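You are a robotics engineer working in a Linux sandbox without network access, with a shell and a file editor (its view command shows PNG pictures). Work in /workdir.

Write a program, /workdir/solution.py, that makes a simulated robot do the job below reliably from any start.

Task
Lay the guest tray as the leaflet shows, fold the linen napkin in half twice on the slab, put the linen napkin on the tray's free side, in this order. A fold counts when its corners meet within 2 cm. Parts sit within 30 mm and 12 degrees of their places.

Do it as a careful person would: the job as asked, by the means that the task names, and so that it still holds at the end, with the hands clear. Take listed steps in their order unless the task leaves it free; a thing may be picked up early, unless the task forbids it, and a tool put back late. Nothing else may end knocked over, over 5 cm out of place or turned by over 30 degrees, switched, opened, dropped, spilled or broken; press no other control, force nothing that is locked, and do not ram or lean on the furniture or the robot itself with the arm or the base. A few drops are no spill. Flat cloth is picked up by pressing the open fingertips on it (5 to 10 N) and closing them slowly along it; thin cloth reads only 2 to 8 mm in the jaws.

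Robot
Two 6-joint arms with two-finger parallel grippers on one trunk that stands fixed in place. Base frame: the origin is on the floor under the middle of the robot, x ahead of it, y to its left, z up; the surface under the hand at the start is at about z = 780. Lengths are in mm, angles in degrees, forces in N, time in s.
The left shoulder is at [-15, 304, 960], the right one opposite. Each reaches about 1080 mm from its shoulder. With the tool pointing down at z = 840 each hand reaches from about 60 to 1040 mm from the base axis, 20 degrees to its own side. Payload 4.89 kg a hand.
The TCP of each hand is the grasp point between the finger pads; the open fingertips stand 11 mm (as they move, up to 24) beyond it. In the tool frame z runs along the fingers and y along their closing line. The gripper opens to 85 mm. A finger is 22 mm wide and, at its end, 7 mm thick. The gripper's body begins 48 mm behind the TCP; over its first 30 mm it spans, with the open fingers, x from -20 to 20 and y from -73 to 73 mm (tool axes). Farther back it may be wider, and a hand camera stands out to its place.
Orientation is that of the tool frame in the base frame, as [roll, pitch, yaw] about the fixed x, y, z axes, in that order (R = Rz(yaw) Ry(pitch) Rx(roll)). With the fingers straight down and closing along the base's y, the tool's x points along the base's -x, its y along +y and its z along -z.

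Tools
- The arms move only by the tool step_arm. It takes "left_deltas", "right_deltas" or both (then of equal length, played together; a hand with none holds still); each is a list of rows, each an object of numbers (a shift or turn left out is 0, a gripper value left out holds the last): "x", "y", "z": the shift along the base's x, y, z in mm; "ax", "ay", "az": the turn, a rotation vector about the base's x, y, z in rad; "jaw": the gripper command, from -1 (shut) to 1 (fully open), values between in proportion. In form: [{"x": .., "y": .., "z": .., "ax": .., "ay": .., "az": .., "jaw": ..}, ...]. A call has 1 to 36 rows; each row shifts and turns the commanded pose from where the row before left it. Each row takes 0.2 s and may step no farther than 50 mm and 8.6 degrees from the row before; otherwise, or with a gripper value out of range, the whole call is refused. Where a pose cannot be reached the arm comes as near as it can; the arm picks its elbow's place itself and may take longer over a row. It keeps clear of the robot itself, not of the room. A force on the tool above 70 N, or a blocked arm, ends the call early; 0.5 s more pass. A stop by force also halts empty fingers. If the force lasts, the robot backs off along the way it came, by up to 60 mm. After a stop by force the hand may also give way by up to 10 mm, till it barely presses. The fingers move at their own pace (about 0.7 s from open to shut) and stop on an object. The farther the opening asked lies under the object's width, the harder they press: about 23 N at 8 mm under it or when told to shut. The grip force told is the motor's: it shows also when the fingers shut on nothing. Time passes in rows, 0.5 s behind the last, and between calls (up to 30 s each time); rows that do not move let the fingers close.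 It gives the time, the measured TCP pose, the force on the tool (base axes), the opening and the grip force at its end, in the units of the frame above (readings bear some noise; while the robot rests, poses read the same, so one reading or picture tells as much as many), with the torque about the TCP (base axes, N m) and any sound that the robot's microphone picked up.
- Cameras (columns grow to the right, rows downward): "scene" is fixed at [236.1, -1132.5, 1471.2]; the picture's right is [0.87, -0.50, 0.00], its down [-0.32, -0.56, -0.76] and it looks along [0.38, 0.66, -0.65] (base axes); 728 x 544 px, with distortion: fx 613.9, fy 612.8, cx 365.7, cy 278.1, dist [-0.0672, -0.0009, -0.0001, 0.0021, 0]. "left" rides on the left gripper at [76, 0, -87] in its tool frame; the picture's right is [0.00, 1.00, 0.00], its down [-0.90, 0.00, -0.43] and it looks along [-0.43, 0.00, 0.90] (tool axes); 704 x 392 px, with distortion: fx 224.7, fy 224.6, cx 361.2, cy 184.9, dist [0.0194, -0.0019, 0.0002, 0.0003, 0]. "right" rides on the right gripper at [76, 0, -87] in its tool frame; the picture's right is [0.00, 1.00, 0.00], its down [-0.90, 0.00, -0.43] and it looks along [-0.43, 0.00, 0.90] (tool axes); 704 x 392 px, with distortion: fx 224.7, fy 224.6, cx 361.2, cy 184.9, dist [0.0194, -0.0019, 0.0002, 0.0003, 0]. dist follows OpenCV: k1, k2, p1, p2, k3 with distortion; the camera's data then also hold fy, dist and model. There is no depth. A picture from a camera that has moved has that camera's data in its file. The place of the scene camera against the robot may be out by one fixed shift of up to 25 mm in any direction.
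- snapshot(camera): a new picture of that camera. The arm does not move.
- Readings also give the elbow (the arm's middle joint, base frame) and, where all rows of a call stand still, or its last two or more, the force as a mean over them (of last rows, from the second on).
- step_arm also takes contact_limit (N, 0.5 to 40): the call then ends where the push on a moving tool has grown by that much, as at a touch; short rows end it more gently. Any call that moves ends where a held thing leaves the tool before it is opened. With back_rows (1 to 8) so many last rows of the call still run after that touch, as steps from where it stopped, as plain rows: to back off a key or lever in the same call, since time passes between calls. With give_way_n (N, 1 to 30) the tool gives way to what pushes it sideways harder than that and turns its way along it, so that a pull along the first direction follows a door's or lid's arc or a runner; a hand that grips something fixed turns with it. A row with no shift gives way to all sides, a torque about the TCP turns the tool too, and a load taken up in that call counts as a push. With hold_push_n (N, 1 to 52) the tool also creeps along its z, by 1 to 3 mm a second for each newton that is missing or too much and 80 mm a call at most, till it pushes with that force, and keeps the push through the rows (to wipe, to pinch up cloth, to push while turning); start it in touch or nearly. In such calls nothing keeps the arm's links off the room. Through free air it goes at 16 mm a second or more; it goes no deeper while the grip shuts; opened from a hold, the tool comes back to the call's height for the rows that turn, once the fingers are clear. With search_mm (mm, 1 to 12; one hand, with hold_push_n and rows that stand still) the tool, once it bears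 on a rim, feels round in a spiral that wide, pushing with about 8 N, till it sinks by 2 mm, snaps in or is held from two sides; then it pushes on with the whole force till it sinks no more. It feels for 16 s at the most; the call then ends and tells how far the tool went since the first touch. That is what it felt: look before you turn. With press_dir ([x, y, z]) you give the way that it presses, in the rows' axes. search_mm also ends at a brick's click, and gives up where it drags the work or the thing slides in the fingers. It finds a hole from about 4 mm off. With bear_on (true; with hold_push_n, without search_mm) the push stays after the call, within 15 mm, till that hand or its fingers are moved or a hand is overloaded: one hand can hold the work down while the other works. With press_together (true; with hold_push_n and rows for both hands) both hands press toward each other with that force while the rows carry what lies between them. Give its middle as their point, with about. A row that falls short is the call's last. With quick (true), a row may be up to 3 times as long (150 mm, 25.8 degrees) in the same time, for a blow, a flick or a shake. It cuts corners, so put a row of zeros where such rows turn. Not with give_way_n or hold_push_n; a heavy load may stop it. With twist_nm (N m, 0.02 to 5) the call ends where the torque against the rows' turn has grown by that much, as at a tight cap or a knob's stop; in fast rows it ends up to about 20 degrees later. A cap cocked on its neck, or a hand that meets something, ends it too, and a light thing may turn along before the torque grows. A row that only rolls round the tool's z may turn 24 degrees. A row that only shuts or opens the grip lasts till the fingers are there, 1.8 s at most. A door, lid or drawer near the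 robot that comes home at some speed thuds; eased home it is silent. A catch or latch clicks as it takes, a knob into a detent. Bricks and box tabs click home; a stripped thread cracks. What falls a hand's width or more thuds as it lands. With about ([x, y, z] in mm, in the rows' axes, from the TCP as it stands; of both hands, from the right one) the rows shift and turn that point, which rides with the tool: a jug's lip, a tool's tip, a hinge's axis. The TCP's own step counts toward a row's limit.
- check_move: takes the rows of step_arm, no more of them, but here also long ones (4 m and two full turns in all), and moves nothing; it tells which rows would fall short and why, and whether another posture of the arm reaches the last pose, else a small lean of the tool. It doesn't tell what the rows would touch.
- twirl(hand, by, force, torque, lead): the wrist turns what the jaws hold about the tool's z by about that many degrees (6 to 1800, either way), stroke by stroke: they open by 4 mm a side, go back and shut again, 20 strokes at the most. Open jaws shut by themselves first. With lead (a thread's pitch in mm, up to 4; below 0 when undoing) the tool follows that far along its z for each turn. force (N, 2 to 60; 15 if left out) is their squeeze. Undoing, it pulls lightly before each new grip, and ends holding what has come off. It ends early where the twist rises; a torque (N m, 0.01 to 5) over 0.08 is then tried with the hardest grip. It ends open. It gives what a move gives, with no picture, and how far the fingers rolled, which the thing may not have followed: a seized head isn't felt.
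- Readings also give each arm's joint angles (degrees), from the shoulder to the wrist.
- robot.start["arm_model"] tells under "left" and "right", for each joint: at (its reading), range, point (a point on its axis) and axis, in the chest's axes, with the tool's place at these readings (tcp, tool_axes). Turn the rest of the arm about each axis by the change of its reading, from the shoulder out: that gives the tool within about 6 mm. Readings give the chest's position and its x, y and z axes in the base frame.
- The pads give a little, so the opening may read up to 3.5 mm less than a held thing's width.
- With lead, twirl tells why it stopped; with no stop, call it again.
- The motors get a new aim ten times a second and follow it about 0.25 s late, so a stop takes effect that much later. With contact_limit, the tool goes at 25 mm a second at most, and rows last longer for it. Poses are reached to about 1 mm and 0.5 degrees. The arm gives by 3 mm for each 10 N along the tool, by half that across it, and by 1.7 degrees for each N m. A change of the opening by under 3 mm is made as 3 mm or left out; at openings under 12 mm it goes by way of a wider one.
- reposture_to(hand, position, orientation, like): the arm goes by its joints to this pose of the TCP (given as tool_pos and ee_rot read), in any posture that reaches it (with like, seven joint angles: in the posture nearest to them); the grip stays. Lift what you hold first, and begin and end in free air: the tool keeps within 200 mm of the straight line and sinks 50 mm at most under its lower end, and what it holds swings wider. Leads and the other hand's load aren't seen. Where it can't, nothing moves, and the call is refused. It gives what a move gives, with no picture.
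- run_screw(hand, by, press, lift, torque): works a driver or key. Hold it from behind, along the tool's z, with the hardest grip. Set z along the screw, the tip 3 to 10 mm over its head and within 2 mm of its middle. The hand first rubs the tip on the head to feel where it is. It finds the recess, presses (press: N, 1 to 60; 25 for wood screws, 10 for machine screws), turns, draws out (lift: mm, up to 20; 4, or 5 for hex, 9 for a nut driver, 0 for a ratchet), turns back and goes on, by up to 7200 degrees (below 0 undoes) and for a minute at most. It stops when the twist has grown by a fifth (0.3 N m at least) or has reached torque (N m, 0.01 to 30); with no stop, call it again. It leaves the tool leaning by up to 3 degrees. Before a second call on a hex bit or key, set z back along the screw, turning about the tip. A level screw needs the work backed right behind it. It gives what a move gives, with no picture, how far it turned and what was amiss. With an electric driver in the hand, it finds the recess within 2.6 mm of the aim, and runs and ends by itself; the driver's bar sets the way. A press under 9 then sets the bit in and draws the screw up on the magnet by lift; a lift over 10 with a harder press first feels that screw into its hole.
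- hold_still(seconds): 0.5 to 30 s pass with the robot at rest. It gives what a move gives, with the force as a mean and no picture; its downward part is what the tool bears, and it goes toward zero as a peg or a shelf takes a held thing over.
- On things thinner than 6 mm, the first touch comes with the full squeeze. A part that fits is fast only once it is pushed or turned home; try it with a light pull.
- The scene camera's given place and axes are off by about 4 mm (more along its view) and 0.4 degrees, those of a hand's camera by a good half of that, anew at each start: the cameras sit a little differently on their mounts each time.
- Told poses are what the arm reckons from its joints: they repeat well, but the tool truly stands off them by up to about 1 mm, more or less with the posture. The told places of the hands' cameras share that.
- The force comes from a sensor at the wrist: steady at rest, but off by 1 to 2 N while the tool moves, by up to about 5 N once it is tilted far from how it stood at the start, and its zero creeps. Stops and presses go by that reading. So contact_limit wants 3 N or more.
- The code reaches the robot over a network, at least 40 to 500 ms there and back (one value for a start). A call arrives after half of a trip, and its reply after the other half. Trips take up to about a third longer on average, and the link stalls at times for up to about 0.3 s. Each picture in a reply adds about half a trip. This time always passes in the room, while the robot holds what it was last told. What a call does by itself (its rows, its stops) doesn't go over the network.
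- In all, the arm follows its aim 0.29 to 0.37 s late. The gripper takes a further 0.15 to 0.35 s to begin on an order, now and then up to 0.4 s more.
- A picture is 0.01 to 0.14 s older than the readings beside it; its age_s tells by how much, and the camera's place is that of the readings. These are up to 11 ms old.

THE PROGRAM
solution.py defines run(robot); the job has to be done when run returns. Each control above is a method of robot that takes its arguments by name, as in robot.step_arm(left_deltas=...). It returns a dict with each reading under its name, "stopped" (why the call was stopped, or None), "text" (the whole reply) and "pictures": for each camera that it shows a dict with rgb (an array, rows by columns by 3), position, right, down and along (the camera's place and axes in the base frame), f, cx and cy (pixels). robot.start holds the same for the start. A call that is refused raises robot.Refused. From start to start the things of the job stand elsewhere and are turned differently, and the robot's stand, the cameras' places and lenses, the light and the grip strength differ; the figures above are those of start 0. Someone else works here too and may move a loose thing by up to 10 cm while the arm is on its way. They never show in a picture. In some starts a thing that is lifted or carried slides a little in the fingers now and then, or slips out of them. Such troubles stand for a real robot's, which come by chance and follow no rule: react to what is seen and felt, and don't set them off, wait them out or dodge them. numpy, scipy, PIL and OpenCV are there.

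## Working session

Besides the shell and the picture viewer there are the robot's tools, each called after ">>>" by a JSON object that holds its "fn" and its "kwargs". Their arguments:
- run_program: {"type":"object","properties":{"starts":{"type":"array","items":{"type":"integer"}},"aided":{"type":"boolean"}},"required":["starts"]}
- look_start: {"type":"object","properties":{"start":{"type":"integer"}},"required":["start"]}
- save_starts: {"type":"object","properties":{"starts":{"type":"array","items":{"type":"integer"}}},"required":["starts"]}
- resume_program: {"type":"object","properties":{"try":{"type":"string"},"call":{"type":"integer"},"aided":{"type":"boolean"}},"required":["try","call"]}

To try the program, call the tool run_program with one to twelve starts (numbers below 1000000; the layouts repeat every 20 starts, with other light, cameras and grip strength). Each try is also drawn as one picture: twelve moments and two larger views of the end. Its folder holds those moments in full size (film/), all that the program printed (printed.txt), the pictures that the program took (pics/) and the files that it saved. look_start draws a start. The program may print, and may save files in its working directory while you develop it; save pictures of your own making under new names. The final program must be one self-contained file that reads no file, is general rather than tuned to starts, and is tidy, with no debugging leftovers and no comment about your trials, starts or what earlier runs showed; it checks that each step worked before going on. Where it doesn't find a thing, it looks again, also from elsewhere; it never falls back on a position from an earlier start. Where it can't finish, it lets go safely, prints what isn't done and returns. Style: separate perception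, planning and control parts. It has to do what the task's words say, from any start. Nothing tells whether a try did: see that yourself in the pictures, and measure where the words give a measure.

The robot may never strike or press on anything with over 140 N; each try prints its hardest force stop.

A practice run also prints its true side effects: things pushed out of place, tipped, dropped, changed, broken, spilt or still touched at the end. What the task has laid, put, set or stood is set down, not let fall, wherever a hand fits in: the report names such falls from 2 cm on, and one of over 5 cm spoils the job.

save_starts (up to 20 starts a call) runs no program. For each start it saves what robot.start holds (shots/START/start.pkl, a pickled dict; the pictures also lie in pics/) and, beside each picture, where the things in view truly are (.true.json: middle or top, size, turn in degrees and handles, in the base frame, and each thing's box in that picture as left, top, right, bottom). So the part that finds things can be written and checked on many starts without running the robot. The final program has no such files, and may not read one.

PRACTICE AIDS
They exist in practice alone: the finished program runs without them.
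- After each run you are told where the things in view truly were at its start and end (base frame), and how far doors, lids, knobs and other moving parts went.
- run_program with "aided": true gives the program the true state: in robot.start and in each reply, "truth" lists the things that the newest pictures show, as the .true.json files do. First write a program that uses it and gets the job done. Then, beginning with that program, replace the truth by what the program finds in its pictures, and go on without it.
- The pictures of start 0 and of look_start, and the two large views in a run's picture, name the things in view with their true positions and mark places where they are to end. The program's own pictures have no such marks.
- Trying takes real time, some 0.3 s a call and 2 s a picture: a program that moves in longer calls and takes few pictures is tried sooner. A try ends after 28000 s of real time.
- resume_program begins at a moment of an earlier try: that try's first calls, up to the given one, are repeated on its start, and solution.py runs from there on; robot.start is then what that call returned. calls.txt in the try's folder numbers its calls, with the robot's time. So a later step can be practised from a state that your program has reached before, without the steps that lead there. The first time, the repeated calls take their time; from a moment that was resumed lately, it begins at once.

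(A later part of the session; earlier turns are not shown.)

```bash
cd /workdir && cat src/a_common.py; cat dev/tc2.py; cat dev/big.py; cat dev/sub.py
```

```text
"""Lay the guest tray, fold the linen napkin twice on the slab and put it on the tray.

Lengths are in mm, angles in degrees, places in the robot's base frame. A hand pose is
[x, y, z, yaw, lean_x, lean_y]: the tool points down, is turned by yaw, and its fingers then
lean toward (lean_x, lean_y) by the length of that vector.
"""
from dataclasses import dataclass, replace
from itertools import product

import cv2
import numpy as np
from scipy.sparse.csgraph import shortest_path
from scipy.spatial.transform import Rotation

SLAB = 780.0
UP = np.array([0.0, 0.0, 1.0])
HANDS = ("left", "right")


class Failure(Exception):
    """A step of the job cannot be done."""


# ---------------------------------------------------------------- geometry

def wrap(angle, period=360):
    return (angle + period / 2) % period - period / 2


def towards(angle):
    return np.stack([np.cos(np.radians(angle)), np.sin(np.radians(angle))], -1)


def bearing(vector):
    return np.degrees(np.arctan2(vector[1], vector[0]))


def length(vector):
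    return np.linalg.norm(vector, axis=-1)


def at_height(xy, z):
    xy = np.asarray(xy, float)[..., :2]
    return np.concatenate([xy, np.broadcast_to(z, xy.shape[:-1])[..., None]], -1)


def pose(xy, z, yaw=0.0, lean=(0.0, 0.0)):
    return np.array([xy[0], xy[1], z, yaw, lean[0], lean[1]], float)


def tool_axes(p):
    """The tool's x, y and z axes as columns."""
    c, s = towards(p[3])
    upright = np.array([[-c, -s, 0.0], [-s, c, 0.0], [0.0, 0.0, -1.0]])
    return cv2.Rodrigues(np.radians([p[5], -p[4], 0.0]))[0] @ upright


def shifted(p, shift):
    return p + np.r_[shift, 0.0, 0.0, 0.0]


def raised(p, rise):
    return shifted(p, rise * UP)


def at_level(p, z):
    return raised(p, z - p[2])


def drawn_back(p, distance):
    return shifted(p, -distance * tool_axes(p)[:, 2])


def finger_reach(opening):
    """How far the fingertips stand beyond the TCP."""
    return np.sqrt(57.5 ** 2 - (opening / 2 - 5.5) ** 2) - 33


def tip_pose(xy, z, yaw, lean=(0.0, 0.0), opening=0.0):
    """The pose that has the fingertips at the given point."""
    return drawn_back(pose(xy, z, yaw, lean), finger_reach(opening))


def fingertips(p):
    """Where the shut fingertips are, seen from above."""
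    return drawn_back(p, -finger_reach(0))[:2]


@dataclass
class Thing:
    """An object as seen. Its turn points along its handle, its spout or its long side."""
    kind: str
    xy: np.ndarray
    turn: float = 0.0
    foot: float = SLAB
    score: float = 1.0

    def point(self, u, v):
        return self.xy + u * towards(self.turn) + v * towards(self.turn + 90)

    def local(self, xy):
        return (xy - self.xy) @ np.stack([towards(self.turn), towards(self.turn + 90)], -1)


import sys,pickle,numpy as np
for s in sys.argv[2:]:
    ev=pickle.load(open(f'/workdir/runs/{sys.argv[1]}_start{s}/events.pkl','rb')); print(s)
    i=max(k for k,e in enumerate(ev) if e[1]=='DRAPE'); a=np.radians(ev[i][4]['heading']); R=np.array([[np.cos(a),np.sin(a),0],[-np.sin(a),np.cos(a),0],[0,0,1]]); last=None
    for e in ev[i+12:]:
        C=np.array(e[3],float); X=((C-C.mean(0))@R.T).round().astype(int); w={h[0]:(round(v[0][2]-780),v[2]) for h,v in e[2].items()}
        if np.ptp(X[:,0])<70 and (last is None or abs(X-last).max()>1): print('  ',e[0],e[1],w,X.T.tolist(),'z',round(C[:,2].mean()-780)); last=X
# python dev/big.py cols half scale run:picno ... 
import sys; sys.path.insert(0,'/workdir/dev')
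from pt import *
ims=[]
for a in sys.argv[4:]:
    d,n=a.split(':'); f=glob.glob(f'/workdir/runs/{d.replace("s","_start")}/p{int(n):03d}_*.pkl')[0]
    v,T=load(f); nap=[t for t in T if t['name']=='linen napkin']; c=np.array(nap[0]['centre'][:2])
    ims.append(draw(v,c,int(sys.argv[2]),float(sys.argv[3]),None,T,a))
sheet(ims,int(sys.argv[1]))
def sub(f,a,b,n=1):
    f='/workdir/'+f; s=open(f).read(); assert a in s,(f,a); open(f,'w').write(s.replace(a,b,n))
def between(f,a,z,b):
    f='/workdir/'+f; s=open(f).read(); i=s.index(a); j=s.index(z,i) if z else len(s); open(f,'w').write(s[:i]+b+s[j:])
B,C,D,E,F,G,H=['src/'+x+'.py' for x in ('b_perception','c_cloth_view','d_planning','e_cloth_plan','f_control','g_tray','h_napkin')]
```

```bash
cd /workdir && for s in 72 73 74 75 76 77 78 79 80 81 82 83; do echo "== $s"; grep -B1 -E "DONE (spread|fold_once|serve)" runs/059_start$s/log.txt | grep -E "seen" | sed 's/\[\[.*//' ; grep -B3 "DONE spread" runs/059_start$s/log.txt | grep seen | tail -1 | sed 's/\[\[.*//'; done; cat dev/pt.py
```

```text
== 72
[316]   seen 20 area 0.48 True rect [611.9 206.9] 111.6 [269.5 133.9] gaps [ 2.4  1.4 -0.5 -2.4] 
[402]   seen 27 area 0.26 True rect [ 494.6 -162.6] 90.4 [139.9 139.6] gaps [ 2.3  1.2  2.4 -0.8] 
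[269]   seen 17 area 0.91 True rect [582.5 220.8] 91.5 [267.3 258.3] gaps [2.6 1.5 3.8 2.7] 
== 73
[251]   seen 19 area 0.49 True rect [593.8 211.9] 112.8 [273.1 136.2] gaps [2.8 1.5 3.6 5.1] 
[348]   seen 27 area 0.26 True rect [ 373.2 -155.1] 91.1 [142.1 139.1] gaps [2.2 2.  7.5 5.1] 
[201]   seen 16 area 0.95 True rect [598.2 234.4] 88.6 [268.2 267.8] gaps [ 6.6 -0.8  0.5  5.5] 
== 74
[270]   seen 19 area 0.49 True rect [593.9 161.3] 112.5 [274.6 135.7] gaps [ 0.8 -0.6  3.3  2.8] 
[366]   seen 27 area 0.26 True rect [ 399.8 -204.2] 85.2 [143.1 137.5] gaps [ 4.9  3.2  2.8 13.8] 
[221]   seen 16 area 0.95 True rect [616.3 186.3] 83.9 [270.1 267.1] gaps [2.9 0.1 6.9 4.1] 
== 75
[562]   seen 35 area 0.49 True rect [568.3  94.4] 111.5 [274.  136.1] gaps [ 1.4  6.7 -1.3 -0.3] 
[657]   seen 42 area 0.26 True rect [ 396.8 -274.5] 89.6 [140.9 137.6] gaps [ 2.1  1.1  1.7 -0.3] 
[509]   seen 30 area 0.97 True rect [555.9 131.7] 66.8 [272.2 272. ] gaps [4.6 7.8 1.8 3.9] 
== 76
[363]   seen 21 area 0.48 True rect [666.2 157.6] 111.5 [272.3 134.4] gaps [ 0.4 11.5  0.9  5. ] 
[465]   seen 27 area 0.26 True rect [ 530.9 -215.5] 92.9 [145.2 137. ] gaps [ 3.5  2.8 -3.2  8.8] 
[310]   seen 18 area 0.93 True rect [669.8 102.2] 87.1 [267.3 264. ] gaps [4.3 7.3 4.6 7.4] 
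== 77
[436]   seen 27 area 0.47 True rect [601.5 177.8] 112.5 [272.4 129.8] gaps [ 2.8 -2.5  4.1  6.5] 
[532]   seen 33 area 0.26 True rect [ 467.9 -200.6] 89.4 [143.1 136.7] gaps [ 5.6  2.2 -0.7  7.4] 
[385]   seen 24 area 0.96 True rect [583.9 159. ] 175.1 [269.6 269.6] gaps [3.5 4.2 4.1 1.7] 
== 78
[290]   seen 20 area 0.50 True rect [607.4  40.9] 111.3 [274.7 137.7] gaps [2.8 5.8 2.1 0.7] 
[382]   seen 27 area 0.25 True rect [ 498.6 -324.4] 89.2 [139.9 136.8] gaps [ 0.7  1.2  3.  -0.4] 
[242]   seen 17 area 0.96 True rect [569.4  20.4] 88.3 [269.4 269. ] gaps [3.7 3.1 2.5 3. ] 
== 79
[346]   seen 20 area 0.50 True rect [619.7 179.9] 111.7 [274.4 136.6] gaps [0.4 2.4 0.2 1.6] 
[443]   seen 28 area 0.26 True rect [ 514.5 -177.3] 89.4 [141.4 140.5] gaps [0.4 0.7 3.3 3.5] 
[297]   seen 17 area 0.96 True rect [604.1 180.2] 92.5 [270.4 268.5] gaps [4.7 3.3 0.9 4.6] 
== 80
[326]   seen 22 area 0.49 True rect [675.2  63.2] 112.2 [273.  135.2] gaps [1.1 0.3 2.8 3.6] 
[413]   seen 29 area 0.26 True rect [ 540.6 -310.9] 91.7 [140.8 138.6] gaps [0.8 2.7 0.1 6. ] 
[282]   seen 17 area 0.96 True rect [665.   11.7] 103.6 [271.1 268.4] gaps [1.8 1.7 1.6 4.2] 
== 81
[400]   seen 20 area 0.51 True rect [595.8 205.3] 111.8 [279.6 137.5] gaps [1.4 0.6 2.1 4.7] 
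[504]   seen 27 area 0.27 True rect [ 351.8 -163.9] 86.0 [149.9 140.6] gaps [ 9.4 12.9  2.6  3.4] 
[347]   seen 17 area 0.98 True rect [560.3 206.5] 86.7 [273.6 271.8] gaps [-1.9  5.8  2.9  7.3] 
== 82
[524]   seen 22 area 0.49 True rect [594.1 117.6] 112.3 [274.7 136.4] gaps [2.1 3.2 4.  3. ] 
[632]   seen 28 area 0.26 True rect [ 381.3 -251.6] 95.8 [144.9 139.3] gaps [2.7 2.7 0.4 6. ] 
[468]   seen 19 area 0.96 True rect [559.3 117.1] 85.5 [270.5 268.9] gaps [ 6.5  2.9  3.5 -2. ] 
== 83
[278]   seen 19 area 0.48 True rect [592.9 253.7] 112.0 [272.1 134.5] gaps [1.3 1.2 1.9 2.4] 
[389]   seen 26 area 0.26 True rect [ 451.4 -127.8] 91.5 [142.1 139.5] gaps [1.1 2.  1.  2.9] 
[222]   seen 15 area 0.96 True rect [592.3 269.1] 86.2 [269.4 269. ] gaps [ 1.1  2.3 -0.7  7.3] 
import pickle,glob,time,sys
exec(open('/workdir/src/a_common.py').read()+open('/workdir/src/b_perception.py').read()+open('/workdir/src/c_cloth_view.py').read())
np.set_printoptions(precision=1,suppress=True,linewidth=220)
NAME={'tray':'guest tray','cup':'teacup','creamer':'creamer','saucer':'tea saucer','tea cake':'wrapped tea cake','rice cake':'wrapped rice cake','leaflet':'leaflet'}
def load(f):
    p,T,r=pickle.load(open(f,'rb'))[:3]; h='left' if 'left_tool_pos' in r else 'right'
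    R=Rotation.from_euler('xyz',r[h+'_ee_rot'],degrees=True).as_matrix(); z=R[:,2]
    lean=np.degrees(np.arccos(np.clip(-z[2],-1,1)))*z[:2]/max(length(z[:2]),1e-9)
    yaw=-bearing((tool_axes(pose((0,0),0,0,lean)).T@R)[:,0])
    return View(p,np.r_[r[h+'_tool_pos'],yaw,lean],r[h+'_width']),T
def truth(T,kind):
    out=[]
    for t in T:
        if t['name']!=NAME[kind]: continue
        c=np.array(t['centre'][:2]); y=t['yaw']
        if kind=='cup': c=c-13.5*towards(y)
        if kind=='creamer': y-=90
        if kind=='leaflet': c=c-96*towards(y+90)
        out.append(Thing(kind,c,y,t['foot_top_z'][0]))
    return out
def err(f,ts):
    if not ts: return f'{f.xy} ? s{f.score:.2f}'
    t=min(ts,key=lambda t:length(t.xy-f.xy)); a=wrap(f.turn-t.turn,360 if f.kind in('cup','creamer') else 180)
    return f'({f.xy[0]-t.xy[0]:.0f},{f.xy[1]-t.xy[1]:.0f}|{a:.0f})s{f.score:.2f}'
def draw(v,c,H,sc,sil=None,T=None,text='',marks=()):
    g=np.arange(-H,H,sc); X=at_height(c+np.stack(np.meshgrid(-g,-g,indexing='ij'),-1),782.)
    im=np.ascontiguousarray(cv2.remap(v.picture['rgb'],v.pixels(X),None,cv2.INTER_CUBIC)[:,:,::-1])
    px=lambda p:(int((c[1]+H-p[1])/sc),int((c[0]+H-p[0])/sc))
    if sil is not None:
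        for p in sil.border[::3]: cv2.circle(im,px(p),0,(255,80,0))
        for t in sil.tips(): cv2.line(im,px(t.xy),px(t.xy+12*towards(t.inward)),(0,255,255))
    for t in T or []:
        for i,k in enumerate(t.get('own_corners',[]) if t['name']=='linen napkin' else []):
            cv2.circle(im,px(k),3,(0,0,255),1); cv2.putText(im,f'{i}:{int(k[2]-780)}',px(k),0,0.35,(255,0,255))
    for m in marks: cv2.drawMarker(im,px(m),(255,255,255),cv2.MARKER_CROSS,8)
    cv2.putText(im,text,(3,12),0,0.4,(0,255,255)); return im
def sheet(ims,cols,f='/workdir/tmp/a.png'):
    while len(ims)%cols: ims.append(ims[0]*0)
    cv2.imwrite(f,np.vstack([np.hstack(ims[i:i+cols]) for i in range(0,len(ims),cols)]))
```

```bash
cd /workdir && for s in 72 73 74 75 76 77 78 79 80 81 82 83; do echo $s $(ls runs/059_start$s | grep -E "fold_|serve" | tr '\n' ' '); done; cat tmp/exp_058.py | head -80
```

```text
72 p018_left_fold_once.pkl p019_left_fold_once.pkl p020_left_fold_once.pkl p022_left_fold_again.pkl p023_left_fold_again.pkl p024_left_fold_again.pkl p025_left_fold_again.pkl p027_right_serve.pkl
73 p017_left_fold_once.pkl p018_left_fold_once.pkl p019_left_fold_once.pkl p021_left_fold_again.pkl p022_left_fold_again.pkl p023_left_fold_again.pkl p024_left_fold_again.pkl p025_left_fold_again.pkl p027_right_serve.pkl
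74 p017_left_fold_once.pkl p018_left_fold_once.pkl p019_left_fold_once.pkl p021_left_fold_again.pkl p022_left_fold_again.pkl p023_left_fold_again.pkl p024_left_fold_again.pkl p025_left_fold_again.pkl p027_right_serve.pkl
75 p031_left_fold_once.pkl p032_left_fold_once.pkl p033_left_fold_once.pkl p034_left_fold_once.pkl p035_left_fold_once.pkl p037_left_fold_again.pkl p038_left_fold_again.pkl p039_left_fold_again.pkl p040_left_fold_again.pkl p042_right_serve.pkl
76 p019_left_fold_once.pkl p020_left_fold_once.pkl p021_left_fold_once.pkl p023_left_fold_again.pkl p024_left_fold_again.pkl p025_left_fold_again.pkl p027_right_serve.pkl
77 p025_left_fold_once.pkl p026_left_fold_once.pkl p027_left_fold_once.pkl p029_left_fold_again.pkl p030_left_fold_again.pkl p031_left_fold_again.pkl p033_right_serve.pkl
78 p018_left_fold_once.pkl p019_left_fold_once.pkl p020_left_fold_once.pkl p022_left_fold_again.pkl p023_left_fold_again.pkl p024_left_fold_again.pkl p025_left_fold_again.pkl p027_right_serve.pkl
79 p018_left_fold_once.pkl p019_left_fold_once.pkl p020_left_fold_once.pkl p022_left_fold_again.pkl p023_left_fold_again.pkl p024_left_fold_again.pkl p025_left_fold_again.pkl p026_left_fold_again.pkl p028_right_serve.pkl
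80 p018_left_fold_once.pkl p019_left_fold_once.pkl p020_left_fold_once.pkl p021_left_fold_once.pkl p022_left_fold_once.pkl p024_left_fold_again.pkl p025_left_fold_again.pkl p026_left_fold_again.pkl p027_left_fold_again.pkl p029_right_serve.pkl
81 p018_left_fold_once.pkl p019_left_fold_once.pkl p020_left_fold_once.pkl p022_left_fold_again.pkl p023_left_fold_again.pkl p024_left_fold_again.pkl p025_left_fold_again.pkl p027_right_serve.pkl
82 p020_left_fold_once.pkl p021_left_fold_once.pkl p022_left_fold_once.pkl p024_left_fold_again.pkl p025_left_fold_again.pkl p026_left_fold_again.pkl p028_right_serve.pkl
83 p016_left_fold_once.pkl p017_left_fold_once.pkl p018_left_fold_once.pkl p019_left_fold_once.pkl p021_left_fold_again.pkl p022_left_fold_again.pkl p023_left_fold_again.pkl p024_left_fold_again.pkl p026_right_serve.pkl


def snap(arms, name, hands=HANDS):
    L('   ', name, [arms.opening(h) for h in HANDS], _nap())
    _S['k'] = _S.get('k', 0) + 1
    for h in hands if SNAP else ():
        cv2.imwrite(f"s{_S['k']:02d}_{h}_{name}.jpg", arms.robot.r.snapshot(camera=h)['pictures'][h]['rgb'][:, :, ::-1])


def close_on(arms, hands, first, last, force=8, step=4.5):
    o = dict(hold_push_n=force, press_dir=[0, 0, -1])
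    arms.send({h: [row()] * 5 for h in hands}, **o)
    arms.send({h: [{'jaw': jaw(w)} for w in np.linspace(first, last, 1 + int(round((first - last) / step)))[1:]] + [row()] * 2 for h in hands}, **o)


def deep_fold(s):
    arms = s.arms
    box, half = s.measure()
    drapes = []
    for tail, u in product((box.turn, box.turn + 180), (-400,)):
        grips = [(*(box.xy + end * (half[1] - EDGE2) * towards(tail + 90)), tail + 90) for end in (1, -1)]
        drapes += two_handed(*grips, [tail], s.table.tray.point(u + 60 - (137 - FIN) / 2, -48) - (22, 0), 137 - FIN, 90, headings=(-90,), opening=42, splay=15, pitch=PITCH2, rest=16)
    drapes = [d for d in drapes if d.grips['right'][0] < d.grips['left'][0]]
    drapes = [replace(d, grips={h: (*g[:2], unwound(h, pose(g[:2], SLAB, (0 if h == 'right' else 180) + wrap(g[2], 180)))[3]) for h, g in d.grips.items()}) for d in drapes]
    d = max(drapes, key=lambda d: d.merit(s.things)[1])
    _S['tag'] = 'fold_again'; _drape(s, d)
    assert d.merit(s.things)[0] > 0
    follow = lambda way, **k: arms.move({h: [p[h] for p in way] for h in HANDS}, **k)
    arms.travel(d.hover(SLAB + 70), s.things, BITES[0][0])
    follow([d.hover(SLAB + 8)], step=20)
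    for i, (w, to) in enumerate(BITES):
        if i: arms.grip(HANDS, w)
        close_on(arms, HANDS, w, to)
        if i == len(BITES) - 1: snap(arms, 'pressed'); arms.grip(HANDS, 0)
        arms.send({h: [row((5 if i < len(BITES) - 1 else LIFT) * UP), row(), row()] for h in HANDS}); snap(arms, f'bite{i}')
    follow(d.lifting()[:1], step=20); snap(arms, 'lifted')
    follow(d.lifting()[1:], step=30); snap(arms, 'hang')
    follow(d.laying(), step=22); snap(arms, 'laid'); worst()
    base = Thing('napkin', d.end, d.heading + 180)
    yaw = arms.pose('right')[3]
    arms.grip(['right'], 20); snap(arms, 'opened', ['right'])
    at = lambda v, splay: tip_pose(base.point(0, v), SLAB + 17, yaw, PITCH2 * towards(base.turn) - splay * towards(base.turn + 90), 20)
    arms.move({'right': [at(4, 24)]}, step=8); snap(arms, 'slid')
    arms.grip(['left'], 20); snap(arms, 'letgo'); worst()
    arms.withdraw(['left'], 50)
    arms.move({'right': [at(4, 0)]}, step=8); snap(arms, 'upright', ['right']); worst()
    arms.grip(['right'], 0); snap(arms, 'again', ['right'])
    arms.retire('left', s.things); worst()
    if arms.holding(['right']): tow(s, d, yaw)


def worst():
    C = np.array(_nap(), float); L('WORST', length(C[:, None] - C).max().round())


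def tow(s, d, yaw):
    arms, tray, hand = s.arms, s.table.tray, 'right'
    _S['tag'] = 'serve'
    yaw += wrap(tray.turn - d.heading)
    end = FREE_SIDE[0] + 68 - FIN
    at = lambda u, z, lean: tip_pose(tray.point(u, FREE_SIDE[1] - 4), SLAB + z, yaw, -lean * towards(tray.turn))
    u0 = tray.local(d.end)[0]
    arms.move({hand: [at(u0 + 20, 20, 35), at(-250, Z3, 35), at(-200, Z3, 35)]}, step=16); snap(arms, 'rim', [hand])
    arms.move({hand: [at(-120, Z3, 35)]}, step=16); snap(arms, 'over', [hand])
    arms.move({hand: [at(end - 25, 24, 30), at(end, 17, 30)]}, step=12); snap(arms, 'down', [hand])
    arms.grip([hand], 20); snap(arms, 'released', [hand])
    arms.withdraw([hand], 50)
    s.table.look_at(tray.point(*FREE_SIDE), 230, ahead=0.2); snap(arms, 'end', [hand]); worst()
```

```bash
cd /workdir && python dev/big.py 3 165 0.66 059s72:18 059s73:17 059s75:31 059s76:19 059s77:25 059s83:16 && cp tmp/a.png tmp/b.png && python dev/big.py 3 165 0.66 059s72:23 059s73:22 059s75:38 059s76:23 059s77:30 059s83:22
```

```text
(no output)
```

View /workdir/tmp/b.png

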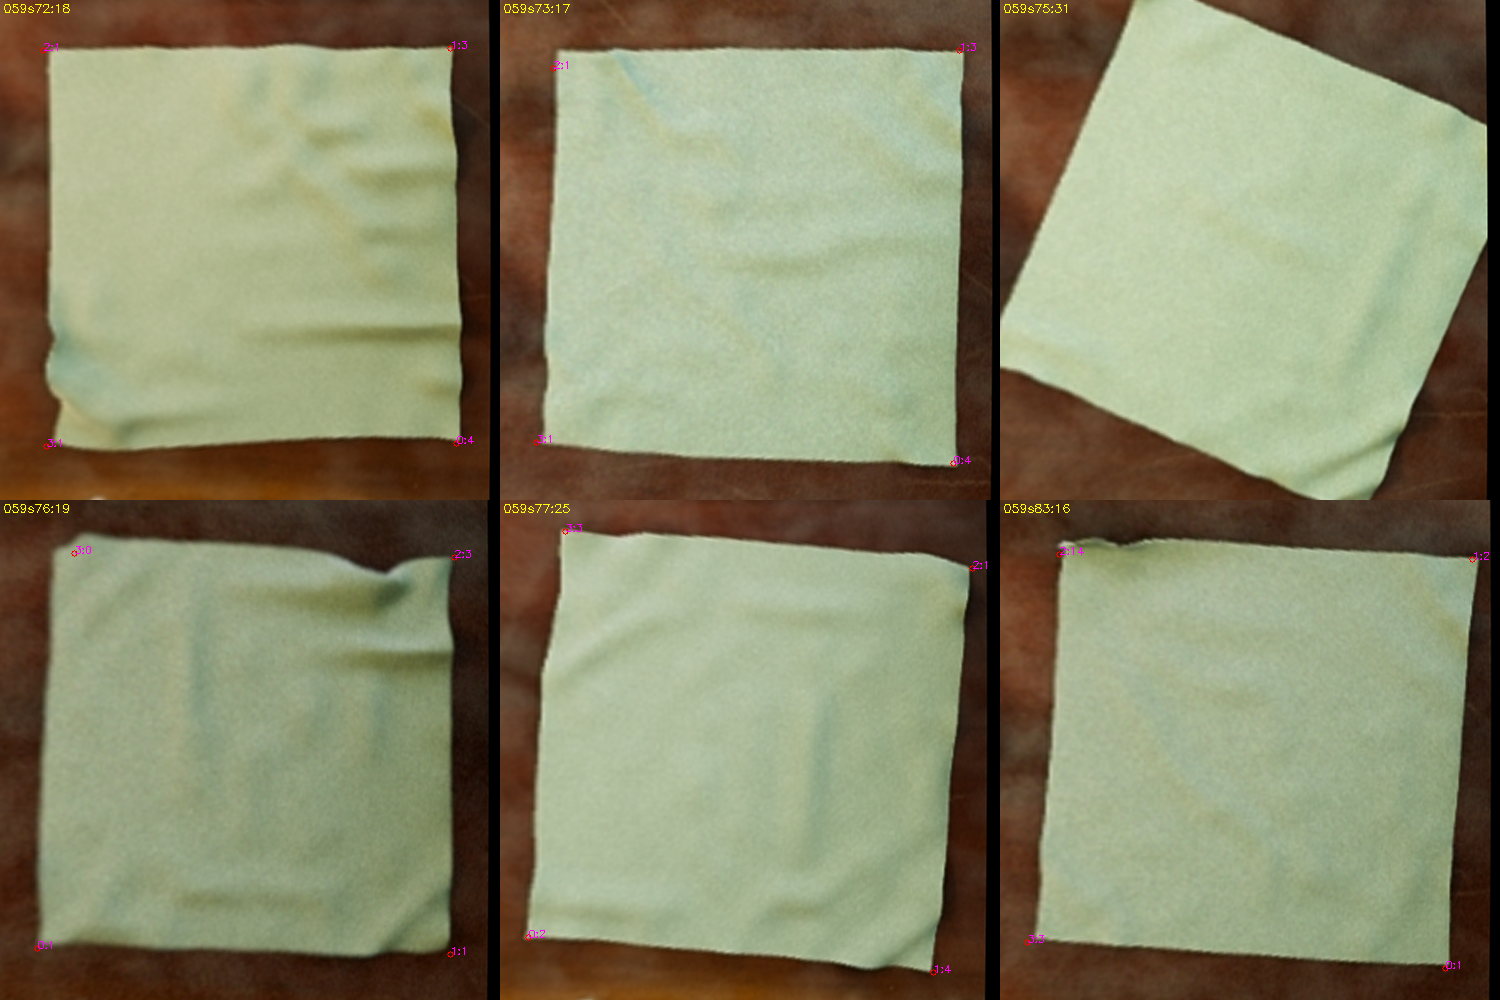

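View /workdir/tmp/a.png

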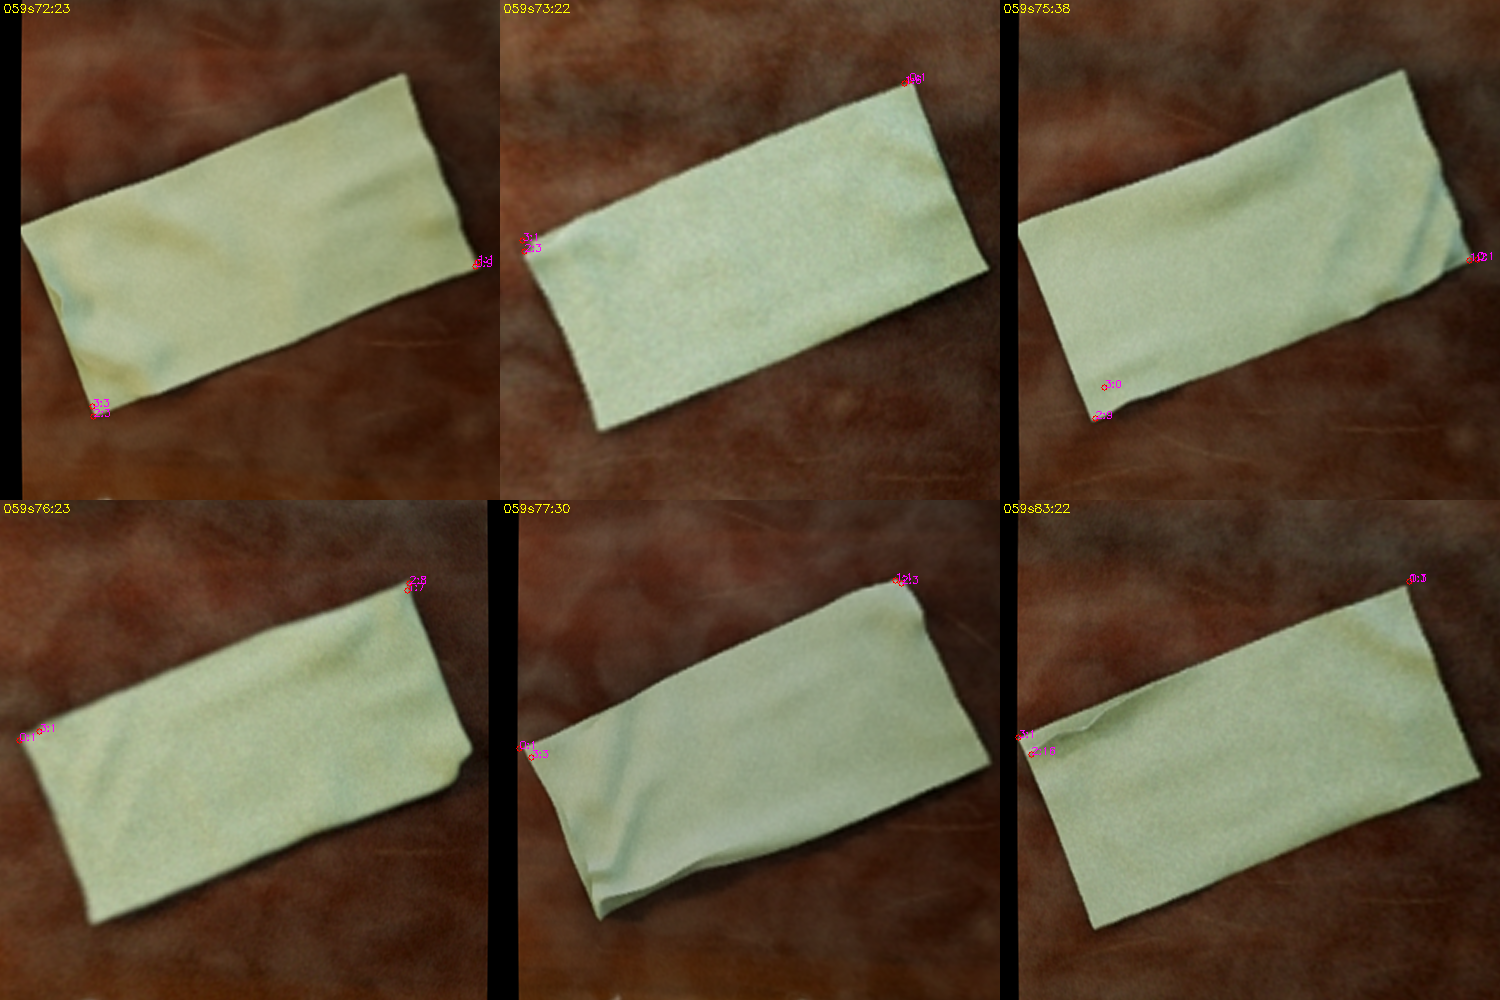

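```bash
cd /workdir && ls runs | grep -E "^05[3-8]" ; ls runs/058*/ | head -50; cat dev/shots.py
```

```text
053_start62
054_start62
055_start62
056_start62
057_start62
058_start62
calls.txt
events.pkl
film
film.png
log.txt
p001_left_.pkl
p002_left_.pkl
p003_left_.pkl
p004_right_serve.pkl
pics
printed.txt
s01_left_bite0.jpg
s01_right_bite0.jpg
s02_left_bite1.jpg
s02_right_bite1.jpg
s03_left_pressed.jpg
s03_right_pressed.jpg
s04_left_bite2.jpg
s04_right_bite2.jpg
s05_left_lifted.jpg
s05_right_lifted.jpg
s06_left_hang.jpg
s06_right_hang.jpg
s07_left_laid.jpg
s07_right_laid.jpg
s08_right_opened.jpg
s09_left_slid.jpg
s09_right_slid.jpg
s10_left_letgo.jpg
s10_right_letgo.jpg
s11_right_upright.jpg
s12_right_again.jpg
s13_right_rim.jpg
s14_right_over.jpg
s15_right_down.jpg
s16_right_released.jpg
s17_right_end.jpg
solution.py
# python dev/shots.py run cols scale first last [hand]
import sys,glob,cv2,numpy as np
fs=[f for f in sorted(glob.glob(f'/workdir/runs/{sys.argv[1]}/s[0-9]*.jpg')) if int(sys.argv[4])<=int(f.split('/')[-1][1:3])<=int(sys.argv[5]) and (len(sys.argv)<7 or sys.argv[6] in f)]
sc=float(sys.argv[3]); ims=[]
for f in fs:
    im=cv2.resize(cv2.imread(f)[60:392,150:570],None,fx=sc,fy=sc,interpolation=cv2.INTER_CUBIC); cv2.putText(im,f.split('/')[-1][:-4],(3,14),0,0.5,(0,255,255)); ims.append(im)
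c=int(sys.argv[2])
while len(ims)%c: ims.append(ims[0]*0)
cv2.imwrite('/workdir/tmp/a.png',np.vstack([np.hstack(ims[i:i+c]) for i in range(0,len(ims),c)]))
```

```bash
cd /workdir && python dev/shots.py 058_start62 4 0.95 1 6
```

```text
(no output)
```

View /workdir/tmp/a.png

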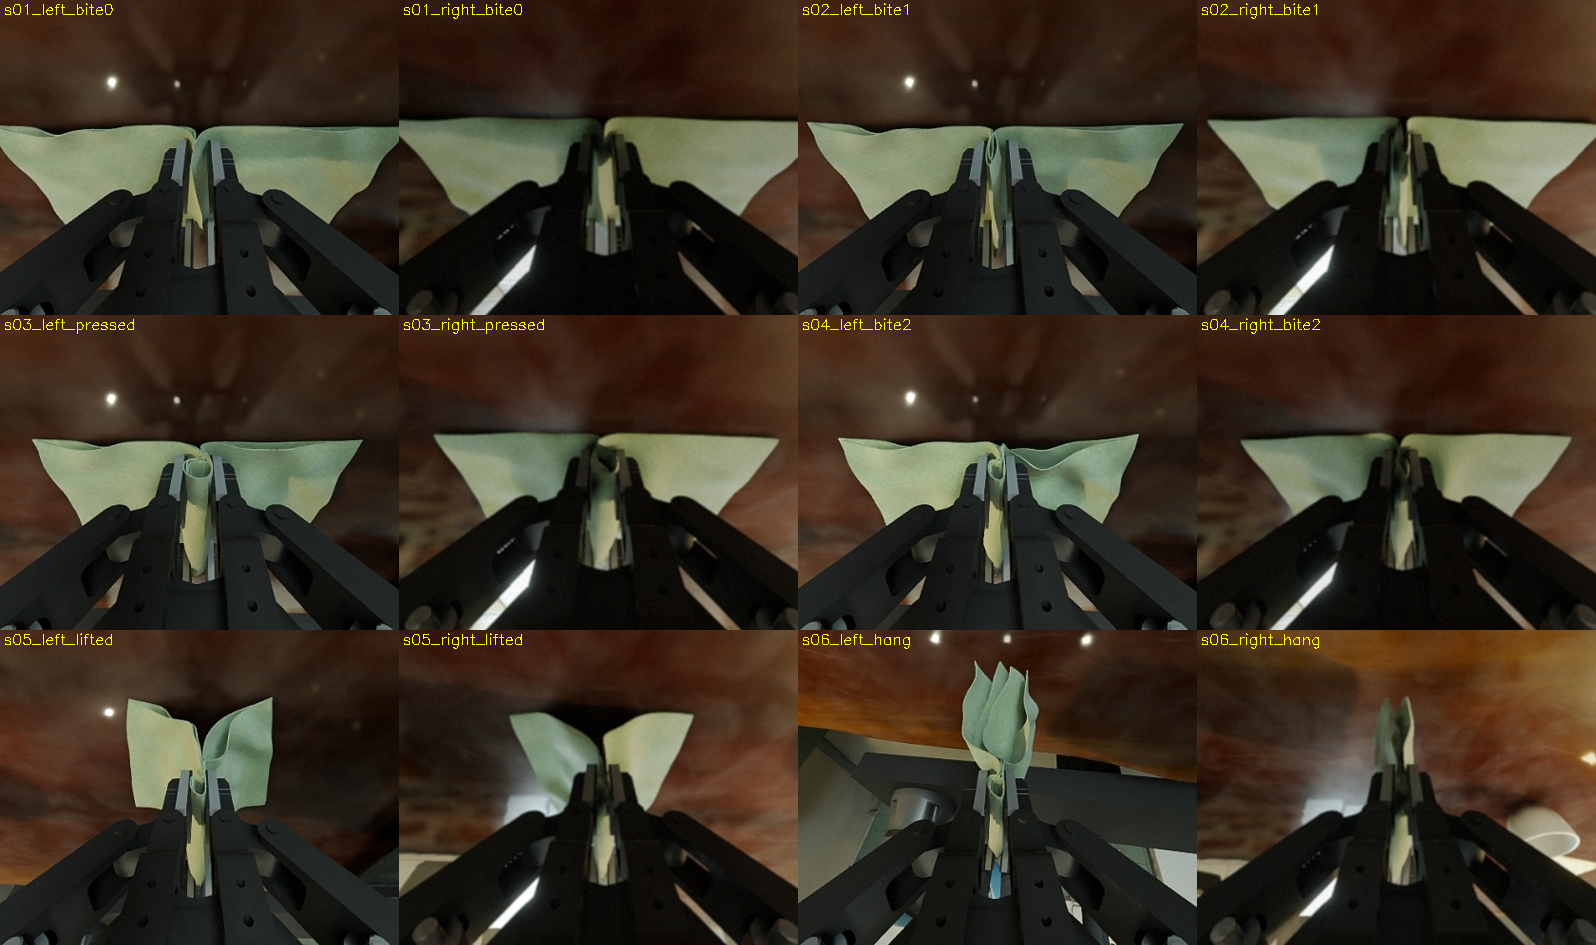

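```bash
cd /workdir && python -c "
import cv2,numpy as np
ims=[]
for h in ('left','right'):
  row=[]
  for n in ('s01_%s_bite0','s02_%s_bite1','s03_%s_pressed','s04_%s_bite2','s05_%s_lifted'):
    im=cv2.imread('runs/058_start62/'+n%h+'.jpg')[175:305,320:400]; row.append(cv2.resize(((im/255.)**0.6*255).astype(np.uint8),None,fx=4,fy=4,interpolation=cv2.INTER_CUBIC))
  ims.append(np.hstack(row))
cv2.imwrite('tmp/a.png',np.vstack(ims))
"; grep -E "push|bite|pressed|lifted|hang" runs/058_start62/log.txt | cut -c1-200
```

```text
[230] DRAPE fold_again {'right': [547.0, 114.0, 0.0], 'left': [646.0, 114.0, -180.0]} tail 90 end [389.5   8. ] head -90 hang 96 room [  7.4 -19.6]
[239]       push 5 [(40.3, 7.8), (40.7, 7.8)]
[243]       push 8 [(11.5, 8.9), (11.5, 7.8)]
[244]     bite0 [11.1, 11.1] [[664, -9, 781], [665, -7, 783], [664, 234, 782], [664, 237, 781]]
[248]       push 5 [(42.4, 7.3), (42.4, 8.0)]
[252]       push 9 [(11.1, 6.6), (11.5, 8.1)]
[253]     bite1 [11.1, 11.1] [[666, 6, 781], [667, 8, 783], [667, 220, 782], [667, 224, 781]]
[257]       push 5 [(42.4, 7.4), (42.4, 8.0)]
[261]       push 9 [(13.2, 7.0), (12.4, 8.0)]
[261]     pressed [13.2, 12.4] [[666, 18, 781], [666, 21, 782], [667, 207, 782], [667, 210, 781]]
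[265]     bite2 [7.6, 6.7] [[670, 33, 781], [669, 37, 784], [665, 204, 782], [666, 207, 781]]
[267]     lifted [7.6, 6.3] [[676, 59, 781], [675, 60, 783], [674, 167, 782], [674, 167, 781]]
[270]     hang [7.6, 6.3] [[466, 208, 834], [467, 196, 842], [470, 233, 833], [468, 216, 833]]
```

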